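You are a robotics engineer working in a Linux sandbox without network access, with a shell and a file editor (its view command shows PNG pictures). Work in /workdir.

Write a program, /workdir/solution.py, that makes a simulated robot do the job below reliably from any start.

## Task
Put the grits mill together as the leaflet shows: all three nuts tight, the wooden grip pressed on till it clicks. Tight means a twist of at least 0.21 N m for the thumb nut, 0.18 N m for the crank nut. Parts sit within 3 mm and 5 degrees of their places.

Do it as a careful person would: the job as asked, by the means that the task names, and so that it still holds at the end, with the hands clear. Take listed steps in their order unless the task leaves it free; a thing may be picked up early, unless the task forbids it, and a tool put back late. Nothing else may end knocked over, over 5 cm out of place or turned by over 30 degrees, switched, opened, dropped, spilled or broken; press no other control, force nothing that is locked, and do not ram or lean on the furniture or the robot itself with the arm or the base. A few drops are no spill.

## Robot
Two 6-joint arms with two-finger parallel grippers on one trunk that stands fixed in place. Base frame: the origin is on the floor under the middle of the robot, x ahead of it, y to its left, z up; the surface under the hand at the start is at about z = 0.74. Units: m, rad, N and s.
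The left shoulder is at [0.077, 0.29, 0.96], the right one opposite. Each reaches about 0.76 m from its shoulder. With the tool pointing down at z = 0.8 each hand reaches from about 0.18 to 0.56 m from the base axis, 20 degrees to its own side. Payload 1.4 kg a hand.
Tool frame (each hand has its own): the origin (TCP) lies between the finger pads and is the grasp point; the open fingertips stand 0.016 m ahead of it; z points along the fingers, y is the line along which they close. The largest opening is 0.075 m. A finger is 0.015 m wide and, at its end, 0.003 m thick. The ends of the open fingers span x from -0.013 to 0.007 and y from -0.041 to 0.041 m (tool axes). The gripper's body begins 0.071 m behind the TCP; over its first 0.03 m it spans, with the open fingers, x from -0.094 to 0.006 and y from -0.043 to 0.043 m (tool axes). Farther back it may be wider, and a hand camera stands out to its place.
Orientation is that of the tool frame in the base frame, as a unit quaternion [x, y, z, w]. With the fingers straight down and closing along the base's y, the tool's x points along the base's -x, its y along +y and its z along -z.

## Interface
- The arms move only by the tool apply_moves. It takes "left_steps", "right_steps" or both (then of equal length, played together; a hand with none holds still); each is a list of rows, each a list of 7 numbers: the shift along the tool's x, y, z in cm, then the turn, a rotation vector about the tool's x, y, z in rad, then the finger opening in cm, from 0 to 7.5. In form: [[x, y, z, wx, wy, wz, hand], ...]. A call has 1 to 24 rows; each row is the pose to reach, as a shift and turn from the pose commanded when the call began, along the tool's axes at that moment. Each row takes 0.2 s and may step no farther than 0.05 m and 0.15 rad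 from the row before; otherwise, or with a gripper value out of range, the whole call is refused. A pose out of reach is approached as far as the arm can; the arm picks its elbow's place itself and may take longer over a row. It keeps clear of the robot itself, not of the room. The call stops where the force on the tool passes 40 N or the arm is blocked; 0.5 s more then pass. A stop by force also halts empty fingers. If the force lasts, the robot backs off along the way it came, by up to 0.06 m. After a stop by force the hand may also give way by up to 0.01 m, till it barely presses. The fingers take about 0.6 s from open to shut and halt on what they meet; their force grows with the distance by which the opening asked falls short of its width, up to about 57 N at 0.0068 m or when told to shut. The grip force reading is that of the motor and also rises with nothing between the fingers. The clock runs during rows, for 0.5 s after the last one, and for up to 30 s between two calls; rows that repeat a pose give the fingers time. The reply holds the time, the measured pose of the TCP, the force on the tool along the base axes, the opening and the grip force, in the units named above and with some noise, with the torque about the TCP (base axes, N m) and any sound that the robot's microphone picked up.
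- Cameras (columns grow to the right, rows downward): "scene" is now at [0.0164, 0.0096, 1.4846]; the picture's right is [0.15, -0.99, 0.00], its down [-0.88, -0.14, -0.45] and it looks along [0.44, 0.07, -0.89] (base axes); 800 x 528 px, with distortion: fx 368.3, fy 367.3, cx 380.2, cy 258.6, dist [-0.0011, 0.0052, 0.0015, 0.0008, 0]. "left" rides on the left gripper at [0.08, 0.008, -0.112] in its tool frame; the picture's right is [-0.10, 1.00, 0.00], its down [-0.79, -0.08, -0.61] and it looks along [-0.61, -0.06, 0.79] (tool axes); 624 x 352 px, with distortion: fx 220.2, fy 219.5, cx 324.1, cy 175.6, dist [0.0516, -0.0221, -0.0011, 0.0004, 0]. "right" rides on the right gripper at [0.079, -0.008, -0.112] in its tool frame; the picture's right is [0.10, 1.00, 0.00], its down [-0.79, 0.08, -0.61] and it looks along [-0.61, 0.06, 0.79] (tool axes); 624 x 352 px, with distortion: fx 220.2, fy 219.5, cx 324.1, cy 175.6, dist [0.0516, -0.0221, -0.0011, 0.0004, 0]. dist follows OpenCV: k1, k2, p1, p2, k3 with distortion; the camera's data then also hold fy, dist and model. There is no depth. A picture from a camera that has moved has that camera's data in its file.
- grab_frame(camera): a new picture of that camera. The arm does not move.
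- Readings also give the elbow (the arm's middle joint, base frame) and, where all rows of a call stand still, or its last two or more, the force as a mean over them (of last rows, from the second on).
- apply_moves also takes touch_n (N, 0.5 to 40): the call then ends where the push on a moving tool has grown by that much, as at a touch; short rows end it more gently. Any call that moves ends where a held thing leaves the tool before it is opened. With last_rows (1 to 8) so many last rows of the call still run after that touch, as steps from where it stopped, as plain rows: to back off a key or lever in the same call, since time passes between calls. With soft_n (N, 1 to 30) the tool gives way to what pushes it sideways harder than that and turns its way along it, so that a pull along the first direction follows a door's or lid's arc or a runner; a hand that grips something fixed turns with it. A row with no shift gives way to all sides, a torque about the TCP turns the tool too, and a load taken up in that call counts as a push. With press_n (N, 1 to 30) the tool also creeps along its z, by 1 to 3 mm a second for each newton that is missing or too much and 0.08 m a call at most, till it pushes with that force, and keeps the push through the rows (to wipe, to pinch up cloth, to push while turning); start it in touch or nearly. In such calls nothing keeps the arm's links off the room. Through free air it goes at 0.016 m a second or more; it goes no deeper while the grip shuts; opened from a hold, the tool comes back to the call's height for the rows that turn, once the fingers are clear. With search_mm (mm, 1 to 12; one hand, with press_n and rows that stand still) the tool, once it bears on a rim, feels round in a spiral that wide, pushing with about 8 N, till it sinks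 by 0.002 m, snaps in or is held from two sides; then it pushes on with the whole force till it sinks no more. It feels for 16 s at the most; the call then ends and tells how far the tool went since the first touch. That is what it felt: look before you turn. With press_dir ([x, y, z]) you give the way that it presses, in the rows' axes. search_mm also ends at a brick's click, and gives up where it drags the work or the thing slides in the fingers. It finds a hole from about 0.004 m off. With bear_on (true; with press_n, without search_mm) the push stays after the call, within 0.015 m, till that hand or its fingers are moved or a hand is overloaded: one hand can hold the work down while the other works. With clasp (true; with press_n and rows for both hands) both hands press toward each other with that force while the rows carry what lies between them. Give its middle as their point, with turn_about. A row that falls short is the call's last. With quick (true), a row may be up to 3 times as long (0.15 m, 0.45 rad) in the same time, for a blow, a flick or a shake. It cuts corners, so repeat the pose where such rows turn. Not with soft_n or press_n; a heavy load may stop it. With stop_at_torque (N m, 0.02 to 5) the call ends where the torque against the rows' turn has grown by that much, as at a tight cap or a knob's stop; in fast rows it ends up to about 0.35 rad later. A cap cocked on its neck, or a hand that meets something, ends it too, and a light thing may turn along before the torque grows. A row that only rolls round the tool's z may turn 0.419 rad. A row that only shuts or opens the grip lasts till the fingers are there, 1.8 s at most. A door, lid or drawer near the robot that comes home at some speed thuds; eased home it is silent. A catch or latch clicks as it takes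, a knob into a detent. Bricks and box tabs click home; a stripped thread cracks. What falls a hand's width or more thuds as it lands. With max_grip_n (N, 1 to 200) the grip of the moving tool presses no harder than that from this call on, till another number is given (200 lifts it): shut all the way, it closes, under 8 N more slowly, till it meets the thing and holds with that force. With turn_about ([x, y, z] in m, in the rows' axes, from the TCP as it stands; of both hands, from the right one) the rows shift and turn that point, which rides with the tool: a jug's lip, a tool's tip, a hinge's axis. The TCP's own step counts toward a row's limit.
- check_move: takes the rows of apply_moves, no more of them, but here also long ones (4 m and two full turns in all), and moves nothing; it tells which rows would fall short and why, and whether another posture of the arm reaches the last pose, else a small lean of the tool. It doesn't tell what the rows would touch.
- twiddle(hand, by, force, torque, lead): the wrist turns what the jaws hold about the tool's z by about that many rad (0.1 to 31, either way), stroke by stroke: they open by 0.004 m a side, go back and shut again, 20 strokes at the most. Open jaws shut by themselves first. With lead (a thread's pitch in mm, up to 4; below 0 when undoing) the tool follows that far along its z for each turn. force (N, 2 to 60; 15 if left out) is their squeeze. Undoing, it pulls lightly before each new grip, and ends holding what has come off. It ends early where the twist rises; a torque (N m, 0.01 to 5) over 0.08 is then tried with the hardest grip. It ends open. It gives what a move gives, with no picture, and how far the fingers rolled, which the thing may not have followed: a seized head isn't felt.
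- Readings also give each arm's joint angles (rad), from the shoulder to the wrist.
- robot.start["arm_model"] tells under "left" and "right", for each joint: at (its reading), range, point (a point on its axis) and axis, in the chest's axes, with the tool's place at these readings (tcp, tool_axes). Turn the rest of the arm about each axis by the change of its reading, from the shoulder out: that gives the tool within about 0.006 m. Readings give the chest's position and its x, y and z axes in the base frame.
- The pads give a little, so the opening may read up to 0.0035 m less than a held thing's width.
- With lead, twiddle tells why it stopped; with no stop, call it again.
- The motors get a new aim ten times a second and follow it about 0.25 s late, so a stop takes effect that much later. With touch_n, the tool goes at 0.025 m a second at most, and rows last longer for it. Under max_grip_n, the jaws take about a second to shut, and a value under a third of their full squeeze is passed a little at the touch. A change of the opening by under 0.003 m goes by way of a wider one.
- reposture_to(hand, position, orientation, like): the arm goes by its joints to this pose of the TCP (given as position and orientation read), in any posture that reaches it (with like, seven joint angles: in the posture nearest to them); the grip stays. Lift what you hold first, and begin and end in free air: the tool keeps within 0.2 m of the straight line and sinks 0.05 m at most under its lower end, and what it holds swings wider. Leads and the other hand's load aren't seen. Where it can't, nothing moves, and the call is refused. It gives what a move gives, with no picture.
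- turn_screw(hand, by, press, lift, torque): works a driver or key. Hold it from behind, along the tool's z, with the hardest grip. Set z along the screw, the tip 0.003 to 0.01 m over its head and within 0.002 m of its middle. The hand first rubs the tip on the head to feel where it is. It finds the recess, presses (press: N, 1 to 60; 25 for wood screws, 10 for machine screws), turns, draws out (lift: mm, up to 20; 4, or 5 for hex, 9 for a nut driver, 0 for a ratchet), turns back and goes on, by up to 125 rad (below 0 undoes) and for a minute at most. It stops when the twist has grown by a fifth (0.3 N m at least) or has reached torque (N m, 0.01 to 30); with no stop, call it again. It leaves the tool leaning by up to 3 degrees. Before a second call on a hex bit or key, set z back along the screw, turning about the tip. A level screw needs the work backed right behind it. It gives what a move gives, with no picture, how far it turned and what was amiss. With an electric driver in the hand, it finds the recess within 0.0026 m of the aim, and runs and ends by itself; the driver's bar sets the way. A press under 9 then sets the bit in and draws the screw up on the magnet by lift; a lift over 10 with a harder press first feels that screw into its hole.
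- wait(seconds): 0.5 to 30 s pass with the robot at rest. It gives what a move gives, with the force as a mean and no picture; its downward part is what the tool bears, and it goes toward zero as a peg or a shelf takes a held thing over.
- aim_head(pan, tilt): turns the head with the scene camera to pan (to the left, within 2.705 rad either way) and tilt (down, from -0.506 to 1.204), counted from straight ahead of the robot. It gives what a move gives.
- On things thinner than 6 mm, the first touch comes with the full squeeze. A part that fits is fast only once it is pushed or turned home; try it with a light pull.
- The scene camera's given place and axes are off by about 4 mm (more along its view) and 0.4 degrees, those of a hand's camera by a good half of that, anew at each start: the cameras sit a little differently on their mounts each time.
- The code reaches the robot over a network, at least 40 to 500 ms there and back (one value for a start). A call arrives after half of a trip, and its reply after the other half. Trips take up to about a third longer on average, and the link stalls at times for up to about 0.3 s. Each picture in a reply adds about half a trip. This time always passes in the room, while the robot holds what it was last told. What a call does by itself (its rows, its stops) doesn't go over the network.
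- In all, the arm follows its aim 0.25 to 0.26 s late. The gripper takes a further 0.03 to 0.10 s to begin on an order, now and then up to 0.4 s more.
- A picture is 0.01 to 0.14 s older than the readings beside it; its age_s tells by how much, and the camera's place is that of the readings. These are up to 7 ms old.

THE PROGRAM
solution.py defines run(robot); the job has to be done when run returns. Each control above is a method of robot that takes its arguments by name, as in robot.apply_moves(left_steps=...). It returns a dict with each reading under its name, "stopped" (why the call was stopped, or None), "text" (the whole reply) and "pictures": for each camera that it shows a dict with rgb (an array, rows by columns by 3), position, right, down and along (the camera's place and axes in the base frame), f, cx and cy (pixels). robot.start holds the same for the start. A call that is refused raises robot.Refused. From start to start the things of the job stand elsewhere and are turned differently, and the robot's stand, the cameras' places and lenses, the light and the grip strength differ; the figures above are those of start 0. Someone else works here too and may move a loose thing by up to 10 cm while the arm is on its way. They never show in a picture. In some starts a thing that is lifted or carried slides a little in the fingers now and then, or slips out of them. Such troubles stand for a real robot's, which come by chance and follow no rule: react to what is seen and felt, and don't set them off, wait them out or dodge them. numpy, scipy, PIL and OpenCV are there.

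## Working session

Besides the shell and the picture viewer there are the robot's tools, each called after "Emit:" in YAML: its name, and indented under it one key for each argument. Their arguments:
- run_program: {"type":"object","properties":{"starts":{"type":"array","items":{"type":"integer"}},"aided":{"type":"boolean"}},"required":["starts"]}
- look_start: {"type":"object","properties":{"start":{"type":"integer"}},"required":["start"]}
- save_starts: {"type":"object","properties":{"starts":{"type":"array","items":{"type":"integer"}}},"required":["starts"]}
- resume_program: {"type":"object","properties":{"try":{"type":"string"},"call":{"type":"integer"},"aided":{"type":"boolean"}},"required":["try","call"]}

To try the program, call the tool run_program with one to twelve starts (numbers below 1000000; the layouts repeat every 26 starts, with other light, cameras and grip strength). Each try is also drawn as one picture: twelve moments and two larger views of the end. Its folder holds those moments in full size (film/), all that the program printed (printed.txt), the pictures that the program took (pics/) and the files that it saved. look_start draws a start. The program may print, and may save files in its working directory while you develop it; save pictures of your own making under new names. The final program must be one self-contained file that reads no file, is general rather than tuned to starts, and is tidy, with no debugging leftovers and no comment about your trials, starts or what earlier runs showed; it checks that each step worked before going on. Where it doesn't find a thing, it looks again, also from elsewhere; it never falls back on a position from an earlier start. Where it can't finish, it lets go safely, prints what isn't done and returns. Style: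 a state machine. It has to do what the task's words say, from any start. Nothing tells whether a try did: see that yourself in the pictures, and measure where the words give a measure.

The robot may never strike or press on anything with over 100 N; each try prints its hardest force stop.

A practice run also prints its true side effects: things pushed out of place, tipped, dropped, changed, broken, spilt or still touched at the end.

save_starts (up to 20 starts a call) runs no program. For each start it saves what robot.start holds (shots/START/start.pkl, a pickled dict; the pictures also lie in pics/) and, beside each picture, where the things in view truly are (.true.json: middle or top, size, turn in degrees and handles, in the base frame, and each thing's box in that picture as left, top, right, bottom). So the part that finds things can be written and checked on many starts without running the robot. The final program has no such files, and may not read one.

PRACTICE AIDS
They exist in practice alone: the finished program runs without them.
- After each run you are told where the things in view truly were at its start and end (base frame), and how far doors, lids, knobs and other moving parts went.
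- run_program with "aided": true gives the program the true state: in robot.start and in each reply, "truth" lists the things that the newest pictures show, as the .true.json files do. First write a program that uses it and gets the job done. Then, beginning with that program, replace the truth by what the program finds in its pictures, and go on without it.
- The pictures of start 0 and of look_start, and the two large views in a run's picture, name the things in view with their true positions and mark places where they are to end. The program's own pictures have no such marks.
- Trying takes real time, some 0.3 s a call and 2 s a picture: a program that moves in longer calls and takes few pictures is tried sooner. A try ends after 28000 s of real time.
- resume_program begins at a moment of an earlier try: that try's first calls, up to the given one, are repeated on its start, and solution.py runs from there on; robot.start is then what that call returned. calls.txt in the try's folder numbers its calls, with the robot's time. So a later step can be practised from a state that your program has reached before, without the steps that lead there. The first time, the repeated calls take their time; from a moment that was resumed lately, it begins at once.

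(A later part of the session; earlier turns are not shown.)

```bash
cd /workdir && sed -n 1760,2130p solution.py
```

```text
        cost = (5 * beyond.sum(1) + norm(lanes, axis=1) + 0.02 * sum(self.in_lane(lanes).values())
                + 50 * np.maximum(0.012 - world.table.inset(corners + lanes[:, None]).min(1), 0))
        for board in BOARDS:
            room = self.lane_distance(apply(world.pose(board), SHAPES["board"].points[::9]), lanes)
            cost += 50 * np.maximum(min(0.015, room[0].min()) - room.min(1), 0)
        best = lanes[cost.argmin()]
        return best if norm(best) > 0.035 and cost.min() < cost[0] - 0.08 else None

    def base_move(self, way):
        """The move that takes the base a level way, or as much of it as one grasp can."""
        pose, obstacles = self.world.pose("base"), self.world.obstacles(without=["base"])
        grasps = grasps_of("base")
        for share in (1, 0.5, 0.25):
            poses = np.array([shift(*way * share * k) @ pose for k in (0, 0.33, 0.67, 1)])
            costs = self.station(grasps, poses, obstacles, 0).costs.max(-1)
            if np.isfinite(costs.min()):
                arm, grasp = np.unravel_index(costs.argmin(), costs.shape)
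                return Move(self.arms[arm], grasps[grasp], np.eye(4), poses[-1], False)
        raise Setback("no hand has room to move the base")

    def stroke(self, name, grasps, angle, arms, hands=()):
        """The grasp that turns a part in the mill by as much of an angle as can be."""
        pose, obstacles = self.world.pose(name), self.world.obstacles([name], hands)
        angles = np.linspace(0, angle, int(abs(angle) / YAW_STEP) + 2)
        tools = (np.array([pose @ turn_z(step) for step in angles])
                 @ np.array([grasp.pose for grasp in grasps])[:, None])
        balls, strokes = hand_balls(grasps[0].opening), []
        for arm in arms:
            costs = np.maximum(arm.strain(tools), arm.strain(tools @ shift(z=-APPROACH)))
            reached = np.isfinite(costs)
            costs[reached] += arm.crowding(tools[reached], balls, obstacles)
            costs = np.maximum.accumulate(costs, 1) + 4 * np.log(angle / (angles + 1e-3 * angle))
            strokes += [Stroke(arm, grasp, angles[1 + cost[1:].argmin()],
                               cost[1:].min() + 3 * grasp.dislike)
                        for grasp, cost in zip(grasps, costs)]
        best = min(strokes, key=lambda stroke: stroke.cost)
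        if np.isinf(best.cost):
            raise Setback(f"no hand has room to turn the {name}")
        return best

    def nut_stroke(self, name, arms, hands=(), steps=LONGEST_STROKE, across=None):
        """A stroke on a nut in the mill, with the fingers closing along across if that is given."""
        grasps = [grasp_at(part_of(name).holds[0], yaw, EASY_PITCH + step, part_of(name).gap)
                  for yaw in YAWS for step in (0, -0.15, 0.2)]
        if across is not None:
            grasps = [grasp for grasp in grasps
                      if abs((self.world.pose(name) @ grasp.pose)[:3, 1] @ across) > 0.97]
        return self.stroke(name, grasps, -steps * YAW_STEP, arms, hands)

    def crank_hold(self):
        """How to hold the crank's pin clear of the other hand, after turning it by an angle."""
        world, turner = self.world, self.nut_stroke("crank nut", self.arms)
        arm = next(arm for arm in self.arms if arm is not turner.arm)
        obstacles = world.obstacles(["crank"], [
            world.pose("crank nut") @ turn_z(share * turner.angle) @ turner.grasp.pose
            for share in np.linspace(0.15, 0.85, 5)])
        grasps = [grasp_at(CRANK_PIN, PI + turn, pitch, 0.02) for turn in np.linspace(-1.2, 1.2, 9)
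                  for pitch in (0.7, 0.9, 1.1, 1.3)]
        tools = (np.array([world.pose("crank") @ turn_z(yaw) for yaw in YAWS])
                 @ np.array([grasp.pose for grasp in grasps])[:, None])
        costs = np.maximum(arm.strain(tools), arm.strain(tools @ shift(z=-APPROACH)))
        costs += 2 * arm.crowding(tools, hand_balls(0.03), obstacles)
        costs += 0.8 * (YAWS > 0) + 0.1 * np.abs(wrap(YAWS))
        if np.isinf(costs.min()):
            raise Setback("no hand has room to hold the crank")
        grasp, yaw = np.unravel_index(costs.argmin(), costs.shape)
        return Stroke(arm, grasps[grasp], wrap(YAWS[yaw]), costs.min())


# ---------------------------------------------------------------------------- handwork

PLAINEST_FIRST = ["case", "runner stone", "hopper", "pan", "bed stone", "crank", "thumb nut 1",
                  "thumb nut 2", "grip", "crank nut", "spindle"]
LARGE_PARTS = ["base", "pan", "runner stone", "case", "hopper"]
LEANT = np.array([0, 0, 0, 0.012, 0.012, 0])
IN_HAND = np.array([0.002, 0.0005, 0.0015, 0.015, 0.04, 0.015])
SLID = (0.005, 0.0005, 0.005, 0.03, 0.2, 0.06)
SHOVED = (0.01, 0.01, 0, 0, 0, 0.1)
UNCHECKED = (0.001, 0.001, 0.004, 0.03, 0.03, 0.05)
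SEATED = (0.0007, 0.0007, 0.0005, 0.007, 0.007, 0.02)
HOVER, DIP, SUNK = 0.005, 0.007, 0.0035
OFFSETS = np.vstack([(0, 0, 0), circle(0.0015, 0, 6), circle(0.003, 0, 8)])[:, :2]
RUB = np.vstack([circle(0.003, 0, 8), (0.003, 0, 0), (0, 0, 0)])
KEY_STEP, KEY_STEPS = 0.15, 7
WIGGLE = np.array([1, 1, 0, -1, -1, 0])
FIRST_TURN, TRIAL_PULL, TRIAL_SWAY = 0.7, 0.012, 0.008
SIDEWAYS = (0.0, 0.7, -0.7)


class Worker:
    """The looks and moves that the steps of the job are made of."""

    def __init__(self, robot):
        self.link = Link(robot)
        self.world = World(self.link)
        self.eyes = Eyes(self.world)
        self.arms = [Arm(side, self.world) for side in SIDES]
        self.planner = Planner(self.world, self.arms)
        self.name, self.arm = "base", self.arms[0]      # the part and the arm at work
        self.holder = None                              # the arm that holds the crank still
        self.width = 0.0                                # the width of what was last taken

    @property
    def part(self):
        return part_of(self.name)

    def use(self, arm):
        """Work with one arm, or with none; the idle ones get out of the way."""
        for other in sorted(self.arms, key=lambda other: other is not self.arm):
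            if other not in (arm, self.holder):
                other.park()
        self.arm = arm or self.arm

    def overlook(self, doubted=None):
        """Look from above for every loose part that is not where it was, and for a doubted one."""
        world = self.world
        self.use(None)
        view = self.eyes.take_picture("scene")
        names = ["base"] + [name for name in PLAINEST_FIRST if name not in world.mill]
        stale = [name for name in names if name in world.things
                 and (name == doubted or self.eyes.misses(view, name))]
        stale += world.mill[1:] * ("base" in stale)
        world.things = [name for name in world.things if name not in stale]
        for name in names:
            if name not in world.things and not self.recognise(view, name) and name in stale:
                world.things.append(name)
            world.things += [name for name in world.mill if name not in world.things]

    def recognise(self, view, name, near=None):
        """Look for a part where it was and on the ground; for the spindle first in its socket."""
        world = self.world
        sockets = [Guess(0, world.pose(board) @ turn_z(yaw) @ shift(*SOCKET), UPRIGHT, -0.25)
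                   for board, yaw in product(BOARDS, (0, PI))]
        if name == "spindle" and self.eyes.adopt(view, name, sockets):
            world.put("socket", None, levelled(world.pose(name)), 0)
            return True
        likely = [Guess(0, world.pose(name), UNEVEN, 0.03)] if name in world.things else []
        return self.eyes.recognise(view, name, near, likely)

    def look_at(self, point, distance, arms, aside=0.0):
        """Take a picture of a point with the handier arm; None if none can."""
        choices = [(*arm.viewpoint(point, distance, aside), arm) for arm in arms]
        pose, _, arm = min(choices, key=lambda choice: choice[1]
                           + 2 * norm(point - shoulder(choice[2].side)))
        if pose is None:
            return None
        self.use(arm)
        arm.opening = 0.06
        arm.go(pose)
        return self.eyes.look(arm.side)

    def look_at_mill(self):
        """Take a picture from where the hand is, and make sure of the mill and the load."""
        world, arm = self.world, self.arm
        if arm.held:
            self.check_grip()
            world.estimate.loosen(arm.held, 0.3 * IN_HAND, arm.grasp @ shift(*PAD))
        if "spindle" in world.mill:
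            world.estimate.loosen("spindle", LEANT / (1 if "crank" in world.mill else 4), BEARING)
        view = self.eyes.look(arm.side)
        if arm.held and self.eyes.follow(view, arm.held, SLID, arm.grasp @ shift(*PAD)) < BORNE_OUT:
            raise Setback("it sits oddly in the fingers")
        if view.scores.get("base") is not None and view.scores["base"] < BORNE_OUT:
            self.eyes.follow(view, "base", SHOVED, turns=(0, 0.2, -0.2), least=BORNE_OUT + 0.12)
            large = [name for name in LARGE_PARTS if name in world.mill]
            scores = self.eyes.fit(view, large, COARSE[2:]).values()
            if max((score for score in scores if score is not None), default=1) < BORNE_OUT:
                raise Setback("the base is not where it was")
        if arm.held == "grip" and view.scores.get("crank") == 0:
            raise Setback("the crank is not where it was")
        return view

    def close_in(self, name, arm, grasp):
        """Come up to a part, look at it once more and set the open fingers round it."""
        world = self.world
        self.use(arm)
        arm.opening = grasp.opening
        arm.go(world.pose(name) @ grasp.pose @ shift(z=-APPROACH))
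        if name in world.mill:
            gone = self.look_at_mill().scores.get(name) == 0
        else:
            gone = self.eyes.misses(self.eyes.look(arm.side, [name]), name)
            world.settle(name)
        if gone:
            raise Setback(f"the {name} is not where it was")
        goal = world.pose(name) @ grasp.pose
        arm.slide(goal @ shift(z=-0.02))
        if not arm.reach(goal):
            raise Setback("the fingers met something")

    def take_hold(self, name, arm, grasp):
        self.close_in(name, arm, grasp)
        self.width = grasp.width
        self.close()

    def close(self):
        self.arm.set_fingers(0)
        self.check_grip()

    def take_fresh_hold(self, pause=0.5):
        """Open the fingers for a moment, so that the part can settle."""
        self.arm.relax()
        self.arm.set_fingers(self.width + 0.011)
        self.link.call("wait", seconds=pause)
        self.close()

    def check_grip(self):
        if not self.arm.grips(self.width):
            raise Setback("the fingers do not have it")

    def release(self, arm):
        """Let go and draw the fingers back."""
        self.world.held.pop(arm.side, None)
        if arm.opening == 0:
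            if not arm.is_empty():
                arm.relax()
            arm.set_fingers(min(float(arm.reads("grip_width")) + 0.015, 0.075))
        arm.withdraw()

    def way_out(self, pose):
        """The shift that frees the part from a pose, in the mill or under the stand too."""
        rise = RISE
        if self.part.host in self.world.mill:
            off = (inv(self.world.seat(self.name)) @ pose)[:3, 3]
            rise = max(RISE, (self.part.clear - self.part.seat - off[2]) * (norm(off[:2]) < 0.05))
        under = STAND_FRONT + 0.005 - apply(pose, shape_of(self.name).points)[:, 0].min()
        return shift(1.5 * max(under, 0), 0, rise)

    def over_seat(self, height, turn=0.0):
        """The tool's pose that holds the part square over its seat, at a height."""
        yaw = yaw_of(self.world.off_seat(self.name)) + turn + self.yaw_miss()
        return (self.world.seat(self.name) @ shift(z=height - self.part.seat) @ turn_z(yaw)
                @ self.arm.grasp)

    def yaw_miss(self):
        """The turn that brings the case's ears over the studs."""
        return -wrap(yaw_of(self.world.off_seat("case")), PI) if self.name == "case" else 0.0

    def lower(self, height):
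        """Let the part down to a height, and free it where it catches."""
        for _ in range(3):
            if (self.arm.descend(self.over_seat(height))
                    or self.world.height(self.name) < self.part.seat + 0.006):
                return
            self.pass_gate(Gate(self.world.height(self.name)))
        raise Setback("it jams on its way down")

    def pass_gate(self, gate):
        """Set the part down on a tight spot, shifted or turned anew each time, till it sinks in."""
        world, arm, name = self.world, self.arm, self.name
        offsets = np.vstack([np.zeros((KEY_STEPS * gate.keyed, 2)), OFFSETS])
        passes = self.takes_thread if self.part.tight else self.sinks_in
        if name == "crank nut":
            passes, offsets = self.takes_spindle, OFFSETS[[0, 7, 11, 9, 13]]
        for attempt, offset in enumerate(offsets):
            if world.height(name) < gate.height + HOVER / 2:
                arm.slide(self.over_seat(gate.height + HOVER))
            if attempt and gate.keyed:
                turn = -KEY_STEP * (-1) ** ((attempt - 1) // KEY_STEPS)
                arm.slide(self.over_seat(gate.height + HOVER, turn))
            self.look_at_mill()
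            off = world.off_seat(name)
            if tilt_of(off) > 0.03 or norm(off[:2, 3]) > 0.005:
                arm.slide(self.over_seat(gate.height + HOVER))
            if passes(gate, self.land(gate, offset)):
                return
        raise Setback("it does not go on")

    def takes_spindle(self, gate, pressed):
        """Rub and turn the crank nut onto its thread; tells whether it took.

        The spindle comes up with a pull, so the nut is only eased off its tip and tried sideways.
        """
        world, arm = self.world, self.arm
        arm.play(arm.solve(np.array([shift(*step) @ pressed for step in RUB])))
        arm.turn(pressed, world.pose(self.name)[:3, 3], -FIRST_TURN * eased(5))
        low = arm.pose
        for lift in (0.006, 0.009, 0.012):
            if (arm.pose - low)[2, 3] < 0.003:
                arm.slide(shift(z=lift) @ low, 0.006)
        if arm.sway(TRIAL_SWAY) > 0.55:
            arm.slide(self.over_seat(gate.height + HOVER, FIRST_TURN))
            return False
        arm.slide(shift(z=-0.002) @ low, 0.004)
        return True

    def takes_thread(self, gate, pressed):
        """Turn a nut a little and try it with a light pull; one that comes away is turned back."""
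        world, arm, name = self.world, self.arm, self.name
        arm.turn(pressed, world.pose(name)[:3, 3], -FIRST_TURN * eased(5))
        low = world.height(name)
        arm.slide(shift(z=TRIAL_PULL) @ arm.pose, 0.006)
        if world.height(name) < low + 0.45 * TRIAL_PULL:
            arm.relax()
            return True
        arm.slide(self.over_seat(gate.height + HOVER, FIRST_TURN))
        return False

    def sinks_in(self, gate, pressed):
        """Wiggle a part that has not sunk in yet; tells whether it has then."""
        world, arm, name = self.world, self.arm, self.name
        stone = "stone" in name

        def depth():
            return gate.height - world.height(name)

        if depth() < SUNK:
            arm.turn(pressed, world.pose(name)[:3, 3], (0.03 if name == "case" else 0.08) * WIGGLE)
        if not gate.keyed:
            return depth() > SUNK
        for least in (SUNK / 2, 1.3 * SUNK) if stone else (SUNK,):
            if least < depth() < 2 * SUNK:
                pressed = self.over_seat(gate.height - 2 * DIP)
                arm.slide(pressed, 0.004)
                if stone and depth() < 2 * SUNK:
                    arm.turn(pressed, world.pose(name)[:3, 3], 0.14 * WIGGLE)
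        return depth() > 2 * SUNK

    def is_fast(self):
        """Whether the part must not be lifted: a nut on its thread, or the grip far on its pin."""
        world, name, part = self.world, self.name, self.part
        if part.host not in world.mill or name not in world.things:
            return False
        aside, rise = norm(world.off_seat(name)[:2, 3]), world.off_seat(name)[2, 3]
        if part.tight:
            return aside < 0.005 and -0.02 < rise < part.gates[0].height - part.seat + 0.002
        return name == "grip" and aside < 0.012 and -0.02 < rise < 0.008

    def land(self, gate, offset):
        """Line the part up by the wrist and let it down by the shoulder; gives the aim."""
        world, arm = self.world, self.arm
        target = apply(world.seat(self.name), (*offset, gate.height + gate.mouth - self.part.seat))
        for tries_left in (3, 2, 1, 0):
            mouth = apply(world.pose(self.name), (0, 0, gate.mouth))
            rate = point_rates(arm.side, arm.joints, mouth)[:, 1]
            angle = (target - mouth)[2] / rate[2]
            miss = np.r_[(target - mouth - rate * angle)[:2], self.yaw_miss()]
            if norm(miss * (1, 1, 0.07)) < 0.0006 or not tries_left:
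                break
            arm.nudge(mouth, miss)
        angle -= DIP / rate[2]
        pressed = shift(*rate * angle) @ arm.pose
        arm.play([arm.joints - SHOULDER_LIFT * angle * share for share in eased(2)])
        return pressed

    def wring(self, start, centre, friction):
        """Turn a nut on till it is well tight or proves to run free; gives the greatest twist."""
        arm, tight, twist, done = self.arm, self.part.tight, 0.0, 0.0
        for more in (0.5, 0.15, 0.15, 0.2, 0.2):
            arm.turn(start, centre, -done - more * eased(more / 0.06), force=(0, 0, -1))
            twist, done = max(twist, arm.reads("torque")[2] - friction), done + more
            if not 0.5 * tight < twist < 1.7 * tight:
                break
        return twist

    def mount(self, name, rise, spread):
        """Count a part as in the mill, so far above its seat."""
        world = self.world
        pose = world.seat(name) @ shift(z=rise) @ turn_z(yaw_of(world.off_seat(name)))
        world.put(name, part_of(name).host, pose, spread, pose)
        if name not in world.mill:
            world.mill.append(name)


# ---------------------------------------------------------------------------- the job

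State = enum.Enum("State", "SURVEY CALIBRATE CHOOSE SEARCH DRAW_BASE FIND PICK SET_DOWN INSERT "
                           "PRESS LET_GO CHECK HOLD_CRANK SCREW EASE_CRANK STRAIGHTEN INSPECT "
                           "RECOVER GIVE_UP DONE")
OUTER_PARTS = ["pan", "case", "thumb nut 1", "thumb nut 2", "hopper", "crank", "crank nut", "grip"]
MOST_SETBACKS, MOST_VISITS, MOST_TIME = 8, 16, 3000
```

```bash
cd /workdir && sed -n 2130,2482p solution.py
```

```text
MOST_SETBACKS, MOST_VISITS, MOST_TIME = 8, 16, 3000


class Job(Worker):
    """The state machine: each state's method does its step and gives the next state."""

    def __init__(self, robot):
        super().__init__(robot)
        self.state, self.todo, self.tightened = State.SURVEY, list(LEAFLET), set()
        self.setbacks, self.visits = Counter(), Counter()
        self.lane = None            # the shift that the base still has to make
        self.move = None            # what is being done with the part
        self.origin = None          # where it was taken from

    def run(self):
        while self.state is not State.DONE:
            self.step()

    def step(self):
        self.visits[self.name, self.state] += 1
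        if (self.visits[self.name, self.state] > MOST_VISITS
                or self.setbacks[self.name] > MOST_SETBACKS or self.link.reading["t"] > MOST_TIME):
            self.state = State.GIVE_UP
        try:
            self.state = getattr(self, self.state.name.lower())()
        except Setback as setback:
            print(f"{self.name}: {setback}")
            self.setbacks[self.name] += 1
            self.arm.mishaps.append(self.arm.joints)
            self.state = State.RECOVER

    # ------------------------------------------------------------------------ getting ready

    def survey(self):
        """Find the table, the boards, the base and the parts from above."""
        world, eyes, tries = self.world, self.eyes, self.setbacks["base"]
        self.use(None)
        self.link.call("aim_head", pan=0.05 + 0.06 * tries * (-1) ** tries, tilt=1.05)
        view = eyes.take_picture("scene")
        eyes.balance_white(view, at_height(GRID[42:112:2, 80:330:2].reshape(-1, 2), TABLE))
        eyes.find_table(view)
        world.things = []
        for name in [*BOARDS, "base"]:
            if not eyes.recognise(view, name):
                raise Setback(f"the {name} is not to be seen")
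        world.mill = ["base"]
        self.overlook()
        return State.CALIBRATE

    def calibrate(self):
        """Learn each arm's errors from two looks at the base."""
        for arm, aside in product(self.arms, (0.5, -0.5)):
            self.look_at(self.world.middle("base"), 0.13, [arm], aside)
        return State.CHOOSE

    def choose(self):
        """Take up the leaflet's next part, once all are found and the base is within reach."""
        if not self.todo:
            self.name = "spindle"
            return State.STRAIGHTEN
        world, self.lane = self.world, None
        self.overlook(doubted=self.name if self.visits[self.name, State.FIND] % 4 == 3 else None)
        missing = [name for name in self.todo if name not in world.things]
        if missing:
            self.name = missing[0]
            return State.SEARCH
        if world.mill == ["base"] and self.visits["base", State.DRAW_BASE] < 5:
            self.lane = self.planner.lane()
        if self.lane is None:
            self.name = self.todo[0]
            return State.CHECK if self.name in world.mill else State.FIND
        in_the_way = [name for name, found in self.planner.in_lane(self.lane).items() if found]
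        self.name = max(in_the_way, key=lambda name: shape_of(name).height, default="base")
        return State.FIND if in_the_way else State.DRAW_BASE

    def search(self):
        """Look over the table with the hands, from where the part was last seen outward."""
        world, name, table = self.world, self.name, self.world.table
        spots = [np.array([table.front + x, y, TABLE + 0.02]) for x in (-0.02, 0.18, 0.38)
                 for y in np.linspace(table.right + 0.12, table.left - 0.12, 6)]
        if name in world.things:
            spots.sort(key=lambda spot: norm(spot - world.middle(name)))
        for spot in spots:
            view = self.look_at(spot, 0.12, self.arms, SIDEWAYS[self.setbacks[name] % 3])
            if view and self.recognise(view, name, spot):
                return State.CHOOSE
        self.setbacks[name] += 1
        raise Setback("it is nowhere to be seen")

    def draw_base(self):
        """Slide the base nearer by its boss."""
        world = self.world
        arm, grasp, _, target, _ = self.planner.base_move(self.lane)
        self.take_hold("base", arm, grasp)
        in_hand = inv(arm.pose) @ world.pose("base")
        arm.haul((target - world.pose("base"))[:3, 3] * (1, 1, 0))
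        self.check_grip()
        world.put("base", None, world.resting("base", levelled(arm.pose @ in_hand)), FLAT)
        self.release(arm)
        self.look_at_mill()
        return State.CHOOSE

    # ------------------------------------------------------------------------ moving a part

    def find(self):
        """Look closely at the part."""
        world, name = self.world, self.name
        spot = world.middle(name)
        view = self.look_at(spot, shape_of(name).height / 2 + 0.06, self.arms,
                            SIDEWAYS[self.setbacks[name] % 3])
        if not (view and self.recognise(view, name, spot)):
            return State.SEARCH
        if norm(world.middle(name) - spot) > 0.05:
            return State.FIND
        if self.is_fast():
            self.mount(name, max(world.off_seat(name)[2, 3], 0), UNCHECKED)
            return self.go_on(needs_screwing=self.part.tight)
        return State.PICK

    def pick(self):
        """Take the part and lift it."""
        world, name = self.world, self.name
        self.move = arm, grasp, turn, _, final = self.planner.next_move(name, self.lane)
        self.take_hold(name, arm, grasp._replace(pose=turn @ grasp.pose))
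        self.origin = world.pose(name) @ turn
        off = to_twist(inv(self.origin @ grasp.pose) @ arm.pose) * (1, 0, 1, 0, 1, 0)
        world.put(name, f"{arm.side} hand", arm.pose @ inv(grasp.pose @ from_twist(off)), IN_HAND,
                  arm.pose @ shift(*PAD))
        world.held[arm.side] = name
        arm.slide(self.way_out(self.origin) @ arm.pose)
        self.check_grip()
        return State.INSERT if final else State.SET_DOWN

    def set_down(self):
        """Leave the part on the ground, out of the way or for a better grasp."""
        world, arm, target = self.world, self.arm, self.move.target
        arm.go(self.way_out(target) @ target @ arm.grasp)
        self.eyes.follow(self.eyes.look(arm.side), self.name, SLID, arm.grasp @ shift(*PAD))
        arm.slide(shift(z=-0.015) @ self.way_out(target) @ target @ arm.grasp)
        arm.descend(shift(z=-0.002) @ target @ arm.grasp)
        world.put(self.name, None, world.pose(self.name), UNEVEN)
        self.release(arm)
        return State.FIND if self.lane is None and target is not self.origin else State.CHOOSE

    def insert(self):
        """Bring the part over its seat and down through each tight spot."""
        arm, part, self.link.clicked = self.arm, self.part, False
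        arm.go(shift(z=part.clear - part.seat) @ self.move.target @ arm.grasp)
        self.look_at_mill()
        arm.slide(self.over_seat(max(part.clear - 0.008, part.gates[0].height + HOVER)))
        for gate in part.gates:
            self.lower(gate.height + HOVER)
            self.pass_gate(gate)
        if self.name == "grip":
            return State.PRESS
        if not part.tight:
            self.lower(part.seat - 0.002)
        return State.LET_GO

    def press(self):
        """Push the grip on, harder each time, till it clicks; a fresh hold frees a cocked one."""
        arm, home = self.arm, self.over_seat(self.part.seat - 0.002)
        for forces in ((0, 4, 8), (4, 8, 12), (8, 14, 18), (12, 22)):
            for force in forces:
                arm.slide(home, 0.004, (0, 0, -force))
                if self.link.clicked:
                    return State.LET_GO
            if self.is_fast():
                self.take_fresh_hold()
                home = shift(z=-0.004) @ arm.pose
        raise Setback("it does not click")

    def let_go(self):
        """Leave the part in the mill."""
        self.mount(self.name, max(self.world.off_seat(self.name)[2, 3], 0), UNCHECKED)
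        self.release(self.arm)
        return State.CHECK

    def check(self):
        """See that the part sits in its place, from other sides too if it seems not to."""
        world, name = self.world, self.name
        rise = world.off_seat(name)[2, 3]
        for aside in SIDEWAYS:
            self.mount(name, rise, UNCHECKED)
            if aside or norm(self.arm.pose[:3, 3] - world.middle(name)) > 0.15:
                view = self.look_at(world.middle(name), 0.09, self.arms, aside)
            else:
                view = self.look_at_mill()
            if view and self.sits(view, name, 0.011 if self.part.tight else 0.004):
                break
        else:
            world.mill.remove(name)
            self.tightened.discard(name)
            raise Setback("it does not sit in its place")
        screwed_home = name in self.tightened and self.sits(view, name)
        return self.go_on(needs_screwing=self.part.tight and not screwed_home)

    def go_on(self, needs_screwing):
        """What follows for a part that is in its place."""
        name = self.name
        if needs_screwing:
            self.tightened.discard(name)
            return State.HOLD_CRANK if name == "crank nut" else State.SCREW
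        if name == "grip" and not self.link.clicked:
            return State.GIVE_UP
        if name != "crank":
            self.mount(name, 0, SEATED)
        self.todo.remove(name)
        for arm in self.arms:
            arm.mishaps.clear()
        return State.CHOOSE

    def sits(self, view, name, most_rise=0.003):
        off = self.world.off_seat(name)
        most_tilt = 0.087 + DROOP * (name == "crank" and "crank nut" in self.todo)
        return ((view.scores.get(name) or 0) > BORNE_OUT and norm(off[:2, 3]) < 0.004
                and off[2, 3] < most_rise and tilt_of(off) < most_tilt)

    # ------------------------------------------------------------------------ the nuts

    def hold_crank(self):
        """Swing the crank toward the free hand, which then holds its pin."""
        world, hold = self.world, self.planner.crank_hold()
        if not hold.angle:
            self.take_hold("crank", hold.arm, hold.grasp)
            self.holder = hold.arm
            return State.SCREW
        arm, grasp, angle, _ = self.planner.stroke(
            "crank", grasps_of("crank"), hold.angle, self.arms)
        self.take_hold("crank", arm, grasp)
        arm.turn(arm.pose, world.pose("crank")[:3, 3], angle * eased(abs(angle) / 0.1))
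        world.estimate.frame["crank"] = turn_z(angle) @ world.estimate.frame["crank"]
        self.release(arm)
        self.look_at_mill()
        return State.HOLD_CRANK

    def screw(self):
        """Run the nut down stroke by stroke, and wring it tight where it stops."""
        world, name = self.world, self.name
        arm, grasp, sweep, _ = self.planner.nut_stroke(
            name, [arm for arm in self.arms if arm is not self.holder],
            [self.holder.pose] if self.holder else [])
        self.take_hold(name, arm, grasp)
        centre, rise = world.seat(name)[:3, 3], np.clip(world.off_seat(name)[2, 3], 0, 0.007)
        home = world.seat(name) @ turn_z(yaw_of(world.off_seat(name))) @ grasp.pose
        stopped, frictions, turned = False, [], 0.0
        while name not in self.tightened:
            if turned > rise / THREAD + 25:
                raise Setback("it does not come tight")
            start = shift(z=max(rise - turned * THREAD, 0)) @ home
            if turned:
                back = wrap(yaw_of(arm.pose @ inv(start)) + 2) - 2
                arm.set_fingers(grasp.width + 0.011)
                arm.turn(start, centre, back * (1 - eased(-back / 0.35)), quick=True)
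                self.close()
            if stopped:
                stopped = False
                if self.wring(start, centre, np.median(frictions or 0.1)) > 1.25 * self.part.tight:
                    self.tightened.add(name)
            else:
                stopped = arm.turn(start, centre, sweep * eased(-sweep / 0.135),
                                   force=(0, 0, -1.5), stop_at_torque=0.27)
                frictions += [] if stopped else [arm.reads("torque")[2]]
            turned += max(2 - wrap(yaw_of(arm.pose @ inv(start)) + 2), 0.5)
        self.mount(name, 0, UNCHECKED)
        if self.holder:
            return State.EASE_CRANK
        self.release(arm)
        return State.CHECK

    def ease_crank(self):
        """Bring the crank back to the middle of its play on the spindle, which the nut holds."""
        arm, holder = self.arm, self.holder
        self.take_fresh_hold(pause=3)
        holder.turn(holder.pose, self.world.pose("crank")[:3, 3], -CRANK_PLAY * eased(3))
        self.mount("crank", 0, SEATED)
        self.release(arm)
        self.release(holder)
        self.holder = None
        return State.CHECK

    # ------------------------------------------------------------------------ the end

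    def straighten(self):
        """Push the spindle upright in its bearing with one finger; the grip left it leaning."""
        world, nut = self.world, "crank nut"

        def miss():
            return (world.pose("base")[:3, 3] - world.middle(nut)) * (1, 1, 0)

        if self.visits[self.name, State.STRAIGHTEN] > 3 or norm(miss()) < 0.0012:
            return State.INSPECT
        arm, grasp, _, _ = self.planner.nut_stroke(nut, self.arms, steps=1, across=unit(miss()))
        self.close_in(nut, arm, grasp)
        start = arm.pose
        way = start[:3, 1] * np.sign(start[:3, 1] @ miss())
        for push in (grasp.opening - grasp.width) / 2 + np.arange(0.002, 0.016, 0.0015):
            arm.slide(shift(*way * push) @ start, 0.003)
            self.look_at_mill()
            if miss() @ way < -0.0008:
                break
        arm.slide(shift(*way * 0.002) @ start, 0.004)
        self.release(arm)
        self.look_at_mill()
        return State.STRAIGHTEN

    def inspect(self):
        """See from several sides that the parts still sit in their places, and stand back."""
        world, unseen = self.world, OUTER_PARTS
        for aside, arm in product(SIDEWAYS, self.arms):
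            if unseen and self.look_at(world.middle(unseen[-1]), 0.1, [arm], aside):
                view = self.look_at_mill()
                unseen = [name for name in unseen if not self.sits(view, name)]
        self.use(None)
        print(f"Not seen in place: {', '.join(unseen)}" if unseen else "The mill is together.")
        return State.DONE

    def recover(self):
        """Get free after a setback, and start that part afresh."""
        world, arm = self.world, self.arm
        if arm.held and not arm.is_empty() and not self.is_fast():
            arm.slide(shift(z=-0.02) @ self.way_out(world.pose(self.name)) @ arm.pose)
            if self.move.final and self.setbacks[self.name] % 2:
                return State.INSERT
            self.move = self.move._replace(target=self.origin, final=False)
            return State.SET_DOWN
        if arm.held and self.move.final and norm(world.off_seat(self.name)[:2, 3]) < 0.01:
            self.mount(self.name, 0.006 * bool(self.part.tight), UNCHECKED)
        elif arm.held:
            world.put(self.name, None, world.resting(self.name, world.pose(self.name)), UNEVEN)
        self.release(arm)
        if self.holder:
            self.release(self.holder)
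            self.holder = None
        return State.CHOOSE if world.mill else State.SURVEY

    def give_up(self):
        """Put back what is held, take the hands away and tell what is left."""
        try:
            if self.arm.held and not self.arm.is_empty() and not self.is_fast():
                self.move = self.move._replace(target=self.origin)
                self.recover()
                self.set_down()
            self.recover()
            self.use(None)
        except Setback as setback:
            print(f"{self.name}: {setback}")
        print("Not done:", ", ".join(self.todo))
        return State.DONE


def run(robot):
    Job(robot).run()
```

```bash
cd /workdir && sed -n 255,300p solution.py; cat dev/build.sh dev/dbg.sh; ls dev dev/src runs | tr '\n' ' '; nproc; cat dev/rp.py | head -60; cat dev/debug.py
```

```text
                 for z in (-70.5, -40, -12.7, -6, 0, 7, 14.1)]
    sections += [(-2, -1.9, 1, 1.1, levels[-1])]
    return Shape("black", [[np.array([[back, inner, z], [front, inner, z], [front, outer, z],
                                      [back, outer, z]])[::sign] * [1, sign, 1]
                            for back, front, inner, outer, z in sections]])


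SHAPES = {
    "board": Shape("white", [plate(-125, 125, 150, 12, 0, 10)]),
    "socket": Shape("white", [lathe([(7, 0), (13.6, 0), (13.6, 30), (7, 30)])]),
    "base": Shape(
        "red",
        [plate(-100, 100, 72, 22, 5, 13), lathe([(0, 13), (39.7, 13), (39.7, 33), (0, 33)], 48)]
        + [lathe([(0, 13), (8.5, 13), (8.5, 82.3), (0, 82.3)], x=x) for x in (-78, 78)],
        [[hexagon(25, 33), hexagon(25, 44.6), circle(6, 44.6), circle(6, 33)],
         lathe([(0, 0), (5, 0), (5, 5), (0, 5)], 6)]
        + [lathe([(0, 82.3), (3.8, 82.3), (3.8, 96), (2.8, 97), (0, 97)], 16, x)
           for x in (-78, 78)]),
    "pan": Shape("grey", [lathe([(41, 0), (63.6, 0), (66.1, 22), (63.7, 22), (61.2, 2.5),
                                 (43.4, 2.5), (43.4, 18), (41, 18)], 48)]),
    "bed stone": Shape("grey", [lathe([(19, 0), (45, 0), (45, 19.7), (19, 19.7)], 48)],
                       [lathe([(7.2, 10), (19, 10), (19, 19.7), (12, 19.7), (12, 34), (7.2, 34)])]),
    "spindle": Shape("steel", [lathe([(0, 0), (4.5, 0), (6, 2), (6, 48), (7.7, 48), (7.7, 68.6),
                                      (6, 69.6), (6, 126), (5.4, 126), (5.4, 136), (3.9, 136),
                                      (3.9, 142), (2.9, 143), (0, 143)], 16)]),
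    "runner stone": Shape("sand", [lathe([(21, 0), (45, 0), (45, 21.3), (21, 21.3)], 48)],
                          [lathe([(7.6, 14), (14, 14), (14, 38), (7.6, 38)])]),
    "case": Shape(
        "cream",
        [lathe([(48, 0), (51, 0), (51, 45.3), (26.4, 45.7), (26.4, 58), (22.6, 58), (22.6, 42.7),
                (48, 42.3)], 48),
         plate(49, 91, 12, 0.2, 42.8, 48, 78, 4.4), plate(-91, -49, 12, 0.2, 42.8, 48, -78, 4.4)]),
    "thumb nut": Shape("brass", [lathe([(4.1, 0), (7.3, 0), (7.3, 5.3), (13.8, 5.3), (13.8, 15),
                                        (4.1, 15)])]),
    "hopper": Shape("copper", [lathe([(19.2, 0), (21.4, 0), (21.4, 12.2), (26.8, 12.2),
                                      (26.8, 15.2), (21.4, 15.2), (21.4, 16), (43, 41.7), (43, 54),
                                      (40.4, 54), (40.4, 42.7), (19.2, 17)], 36)]),
    "crank": Shape("black", [lathe([(5.4, 0), (12, 0), (12, 9.7), (5.4, 9.7)]),
                             plate(10, 84, 6, 0.01, 0.7, 9.1, 40),
                             lathe([(0, 0), (9, 0), (9, 9.7), (3.8, 9.7), (3.8, 27), (2.8, 28),
                                    (0, 28)], x=84)]),
    "crank nut": Shape("black", [lathe([(0, 10), (5.2, 10), (5.2, 0), (12.5, 0), (12.5, 12.8),
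                                        (10.2, 16), (0, 16)])], smooth=True),
    "grip": Shape("walnut", [lathe([(0, 20), (4.2, 20), (4.2, 0), (10.6, 0), (10.6, 18.6),
                                    (13, 29.4), (13, 32), (9.3, 41), (0, 41)])], smooth=True),
    "finger+": finger(1),
#!/bin/bash
# usage: build.sh [extra files appended]
cd /workdir
python - "$@" <<'P'
import sys,glob
parts=[open(f).read().strip('\n') for f in sorted(glob.glob('dev/src/*.py'))]
core='\n\n\n'.join(parts)+'\n'
open('dev/core.py','w').write(core)
open('solution.py','w').write(core+''.join('\n\n'+open(f).read() for f in sys.argv[1:]))
P
#!/bin/bash
# usage: dbg.sh [STOP-expr] [try call] [patch]
cd /workdir
python - "$@" <<'P'
import sys,pickle,base64
a=sys.argv[1:]+['']*4
ck=base64.b64encode(pickle.load(open(f'runs/{a[1]}/cks.pkl','rb'))[int(a[2])]).decode() if a[1] else ''
open('dev/cfg.py','w').write(f'STOP={a[0] or "False"!r}\nCHECKPOINT={ck!r}\nPATCH={a[3]!r}\n')
P
dev/build.sh dev/truthlib.py dev/cfg.py dev/debug.py
dev: ba.py bm.py build.sh c1.py c2.py cfg.py chk1041.png chk1063.png ck.py cmds.py core.py data.py dbg.sh debug.py dims.json dump.py e1.py e2.py e3.py e4.py ed.py fake.py fake2.py fr.py fr2.py geo.py ims.py j4.py key.py kin.py lay.py lg.py lib0.py lib1.py lib2.py mont.py nutlog.py o.sh patch1.txt patch2.txt plot.py pr1.py pr2.py pr3.py pr4.py pr5.py pr6.py pr7.py rp.py show.py solution028.py src src020 src024 src025 src027 src028 src_v1 stat.py t1.py t10.py t11.py t12.py t13.py t14.py t15.py t16.py t2.py t3.py t4.py t5.py t6.py t7.py t8.py t9.py t_b.py t_c.py t_d.py t_f1.py t_f2.py t_g.py t_g2.py t_h.py t_k.py t_k2.py t_l.py t_m.py t_n.py t_n2.py t_p.py t_r.py t_r2.py t_r3.py t_r4.py t_r5.py t_r6.py t_r7.py t_r8.py t_r9.py t_s.py t_t.py t_u.py t_y.py tr.py truthlib.py vis.py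  dev/src: 10_base.py 20_shapes.py 30_view.py 40_world.py 45_eyes.py 50_arm.py 60_plan.py 65_skills.py 70_job.py  runs: 003_start0 004_start0 005_start0 005_start22 005_start25 006_start0 007_start11 007_start17 007_start19 008_start19 009_start0 010_start0 011_start0 012_start0 013_start0 014_start108 014_start112 014_start116 014_start120 014_start124 014_start125 015_start106 015_start109 015_start110 015_start114 015_start115 015_start116 015_start119 015_start120 015_start122 015_start125 016_start0 017_start0 017_start14 017_start17 017_start22 018_start28 018_start29 018_start30 018_start31 018_start33 018_start34 018_start35 018_start38 018_start41 018_start42 018_start44 018_start46 019_start27 019_start32 019_start37 019_start54 019_start56 019_start57 019_start60 019_start61 019_start64 019_start67 019_start68 019_start72 020_start136 020_start137 020_start138 020_start139 020_start140 020_start141 020_start143 020_start146 020_start148 020_start149 020_start151 020_start153 021_start0 022_start141 023_start156 023_start159 023_start163 023_start166 023_start170 023_start172 023_start173 023_start177 023_start178 023_start179 023_start180 023_start181 024_start182 024_start185 024_start186 024_start187 024_start188 024_start191 024_start195 024_start198 024_start201 024_start203 024_start204 024_start206 025_start209 025_start210 025_start212 025_start214 025_start216 025_start217 025_start219 025_start220 025_start223 025_start224 025_start226 025_start228 026_start520 026_start525 026_start526 026_start527 026_start530 026_start531 026_start532 026_start533 026_start534 026_start552 026_start557 026_start583 027_start520 027_start525 027_start526 027_start527 027_start529 027_start530 027_start531 027_start532 027_start533 027_start534 027_start546 027_start552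 028_start1041 028_start1043 028_start1045 028_start1047 028_start1049 028_start1051 028_start1053 028_start1055 028_start1057 028_start1059 028_start1061 028_start1063 2
"""Replay a logged run offline from a checkpoint, with the current code."""
import sys,pickle,gzip,io; sys.path[:0]=['/workdir/dev']
from core import *
import core
exec(open('/workdir/dev/truthlib.py').read())
np.set_printoptions(suppress=True,linewidth=200,precision=3)
class Halt(Exception): pass
Grasp.__new__.__defaults__=(0,); Arm.mishaps=[]
class Replay:
    class Refused(Exception): pass
    def __init__(s,run):
        s.log=pickle.load(open(f'/workdir/runs/{run}/log.pkl','rb')); s.cks=pickle.load(open(f'/workdir/runs/{run}/cks.pkl','rb')); s.off=min(s.cks); s.halt=1e9
    def get(s,n):
        e=dict(s.log[n-s.off][2])
        if 'pictures' in e: e['pictures']={a:dict(p,rgb=cv2.imdecode(p['rgb'],1)) for a,p in e['pictures'].items()}
        return e
    def truth(s,n,name): return [t for t in s.log[n-s.off][2].get('truth') or [] if TNAMES.get(t['name'])==kind_of(name)]
    def grab_frame(s,camera):
        if s.n>=s.halt: raise Halt
        s.n+=1
        while s.log[s.n-s.off][0]!='grab_frame': s.link.note(s.get(s.n)); s.n+=1
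        return s.get(s.n)
    def __getattr__(s,c):
        def f(**k):
            if s.n>=s.halt: raise Halt
            if s.log[s.n+1-s.off][0]=='grab_frame': return dict(s.link.reading,stopped=None)
            s.n+=1; return s.get(s.n)
        return f
    def job(s,n):
        k=max(c for c in s.cks if c<=n)
        class U(pickle.Unpickler):
            def persistent_load(u,key): return s if key=='ROBOT' else eval(key,vars(core))
        s.n,j=U(io.BytesIO(gzip.decompress(s.cks[k]))).load(); s.link=j.link; return j
    def upto(s,n):
        """job just before processing picture n -> (job, view)"""
        j=s.job(n-1); f=Eyes.take_picture; box=[]
        def g(e,c):
            v=f(e,c)
            if s.n>=n: box.append(v); raise Halt
            return v
        Eyes.take_picture=g
        try:
            while 1: j.step()
        except Halt: pass
        finally: Eyes.take_picture=f
        return j,box[0]
def overlay(job,view,names,scale=1,cover=True):
    im=cv2.resize(view.image.clip(0,255).astype(np.uint8),None,fx=scale,fy=scale,interpolation=cv2.INTER_CUBIC)
    if cover: m=cv2.resize(view.cover,im.shape[1::-1],interpolation=0)<9; im[m]=im[m]*[.7,.7,1]
    for o in job.world.estimate.outlines(view,names) if names else []:
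        for p in o.pixels: cv2.circle(im,tuple(int(round(x)) for x in (p+.5)*scale-.5),0,(0,255,0),-1)
    return im
def save(im,f='/workdir/v/a.png'): cv2.imwrite(f,im[...,::-1])
def why(j,v,name,near=None,top=3):
    G=[]; f=Eyes.refined
    def g(e,view,n,guess):
        r=f(e,view,n,guess); G.append(r); return r
    Eyes.refined=g
    try: ok=j.recognise(v,name,near)
    finally: Eyes.refined=f
import pickle, traceback, time, io, gzip, base64
np.set_printoptions(suppress=True,linewidth=250,precision=1)
class _Pick(pickle.Pickler):
    def persistent_id(s,o):
        if isinstance(o,type) and globals().get(o.__name__) is o and o.__module__==Job.__module__: return o.__name__
        if isinstance(o,State): return 'State.'+o.name
        if isinstance(o,_Spy): return 'ROBOT'
class _Unpick(pickle.Unpickler):
    def persistent_load(s,k): return s.robot if k=='ROBOT' else eval(k)
class _Spy:
    def __init__(s,robot): s.r=robot; s.Refused=robot.Refused; s.start=robot.start; s.n=0; s.log=[]; s.truth={}; s.t=robot.start['t']; s.out=open('out.txt','w'); s.keep('start',{},robot.start)
    def say(s,*a): s.out.write(' '.join(map(str,a))+'\n'); s.out.flush()
    def keep(s,c,k,r):
        s.t=r.get('t',s.t); s.now=r.get('truth') or []
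        e={a:b for a,b in r.items() if a!='pictures'}
        if c in('start','grab_frame'): e['pictures']={a:{x:(cv2.imencode('.png',np.ascontiguousarray(y))[1] if x=='rgb' else y) for x,y in p.items()} for a,p in r.get('pictures',{}).items()}
        s.log.append((c,k,e))
        for l in r.get('text','').split('\n'):
            if 'heard' in l or 'reach' in l or 'stopped' in l: s.say('  !',s.n,l[:200])
    def __getattr__(s,c):
        def f(**k):
            r=getattr(s.r,c)(**k); s.n+=1; s.keep(c,k,r); return r
        return f
def _truth_of(job,spy,name):
    c=job.world.middle(name); ts=[t for t in spy.now if TNAMES.get(t['name'])==kind_of(name)]
    return min(ts,key=lambda t:norm(c-t['centre']),default=None)
def _cmp(job,spy,name):
    w=job.world
    if name not in w.things: return ''
    t=_truth_of(job,spy,name); b=_truth_of(job,spy,'base')
    if b: spy.truth['base']=b
    if not t: return ''
    e=(w.middle(name)-t['centre'])*1000; b=spy.truth.get('base'); s=f'e{e.round()}'
    if b and name!='base' and part_of(name).host in w.mill and norm(w.off_seat(name)[:2,3])<.03:
        B=shift(*b['centre'][:2],TABLE)@turn_z(yaw_of(w.pose('base'))+wrap(np.radians(b['yaw'])-yaw_of(w.pose('base')),PI))
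        s=f"est{apply(inv(w.pose('base')),w.middle(name))*1000-[0,0,shape_of(name).centre[2]*1000]} true{apply(inv(B),t['centre'])*1000-[0,0,shape_of(name).centre[2]*1000]}"
    return s+f" tilt {np.degrees(tilt_of(w.pose(name))):.0f}/{t['tilt']} yaw {np.degrees(yaw_of(w.pose(name))):.0f}/{t['yaw']:.0f}"
def _instrument(get,spy):
    def after(cls,name,fn):
        f=getattr(cls,name)
        def g(s,*a,**k):
            r=f(s,*a,**k)
            try: fn(s,r,*a,**k)
            except Exception: spy.say('dbg',traceback.format_exc()[-200:])
            return r
        setattr(cls,name,g)
    cmp=lambda n=None:_cmp(get(),spy,n or get().name)
    ab=lambda n:n[:2]+n[-1]
    after(Eyes,'look',lambda s,v,c,also=():spy.say('  look',spy.n,c[0],' '.join(f'{ab(n)}{x*100:.0f}' for n,x in v.scores.items() if x is not None and (x<.45 or n in('base',get().name))),cmp()))
    after(Eyes,'recognise',lambda s,r,v,n,*a:spy.say('  rec',spy.n,v.camera[0],n,r,cmp(n) if r else ''))
    after(Worker,'look_at_mill',lambda s,r:s.arm.held and spy.say('   mill',cmp()))
    after(Worker,'land',lambda s,r,g,o:spy.say('  land',g.height,o*1000,cmp()))
    for f in('takes_thread','sinks_in','takes_spindle'): after(Worker,f,lambda s,r,g,p:spy.say('  passed',r,cmp()))
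    after(Eyes,'find_crank',lambda s,r,v:spy.say('   crank',round(r['crank'] or -1,2),cmp('crank')))
    after(Arm,'nudge',lambda s,r,p,m:get().state is State.STRAIGHTEN and spy.say('  nudge',m*1000,cmp('crank nut')))
    after(Arm,'sway',lambda s,r,w:spy.say('  sway',round(r,2),cmp()))
    after(Worker,'lower',lambda s,r,h:spy.say('  lower',round(h,3),cmp()))
    after(Worker,'take_hold',lambda s,r,n,a,g:spy.say('  hold',n,a.reads('grip_width')*1000,a.reads('grip_force'),to_twist(inv(s.world.pose(n)@g.pose)@a.pose)*1000,cmp(n)))
    after(Worker,'release',lambda s,r,a:spy.say('  released',cmp()))
    after(Arm,'turn',lambda s,r,p,c,a,**k:'force' in k and spy.say('  turn',spy.n,round(a[-1],2),r,'Mz',s.reads('torque')[2],'F',s.reads('wrist_force'),'w',s.reads('grip_width'),cmp(),(_truth_of(get(),spy,'crank') or {}).get('yaw') if 'crank' in s.world.mill else ''))
    after(Arm,'slide',lambda s,r,p,v=0,f=0:np.any(f) and spy.say('  push',f,s.reads('wrist_force'),(s.pose-p)[:3,3]*1000,cmp()))
    after(Planner,'next_move',lambda s,m,n,l:spy.say('  plan',m.arm.side,round(m.grasp.dislike,2),m.final,m.target[:3,3]*100))
    after(Planner,'base_move',lambda s,m,l:spy.say('  drag',m.arm.side,round(m.grasp.dislike,2),l*100))
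    after(Planner,'stroke',lambda s,m,*a:spy.say('  stroke',m.arm.side,round(m.grasp.dislike,2),round(m.angle,2)))
    after(Planner,'crank_hold',lambda s,m:spy.say('  crank_hold',m.arm.side,round(m.grasp.dislike,2),round(m.angle,2)))
def run(robot):
    spy=_Spy(robot); cks={}
    if CHECKPOINT:
        u=_Unpick(io.BytesIO(gzip.decompress(base64.b64decode(CHECKPOINT)))); u.robot=spy; spy.n,job=u.load(); exec(PATCH)
    else: job=Job(spy); exec(PATCH,globals(),{'job':job})
    _instrument(lambda:job,spy); real=print; msgs=[]
    globals()['print']=lambda *a:(spy.say('>>>',*a),msgs.append(' '.join(a)[:70]))
    try:
        while job.state is not State.DONE:
            b=io.BytesIO(); rd=job.link.reading; job.link.reading={k:v for k,v in rd.items() if k not in('pictures','truth')}; _Pick(b).dump((spy.n,job)); job.link.reading=rd; cks[spy.n]=gzip.compress(b.getvalue(),1)
            spy.say(f'#{spy.n} t{spy.t:.0f} cpu{time.process_time():.0f}',job.state.name,job.name); job.step()
            if eval(STOP): msgs.append('debug stop'); break
    except Exception: spy.say(traceback.format_exc()); msgs.append(traceback.format_exc()[-250:])
    globals()['print']=real; print(f't{spy.t:.0f}',' | '.join(msgs)[-600:])
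    pickle.dump(spy.log,open('log.pkl','wb')); pickle.dump(cks,open('cks.pkl','wb'))
```

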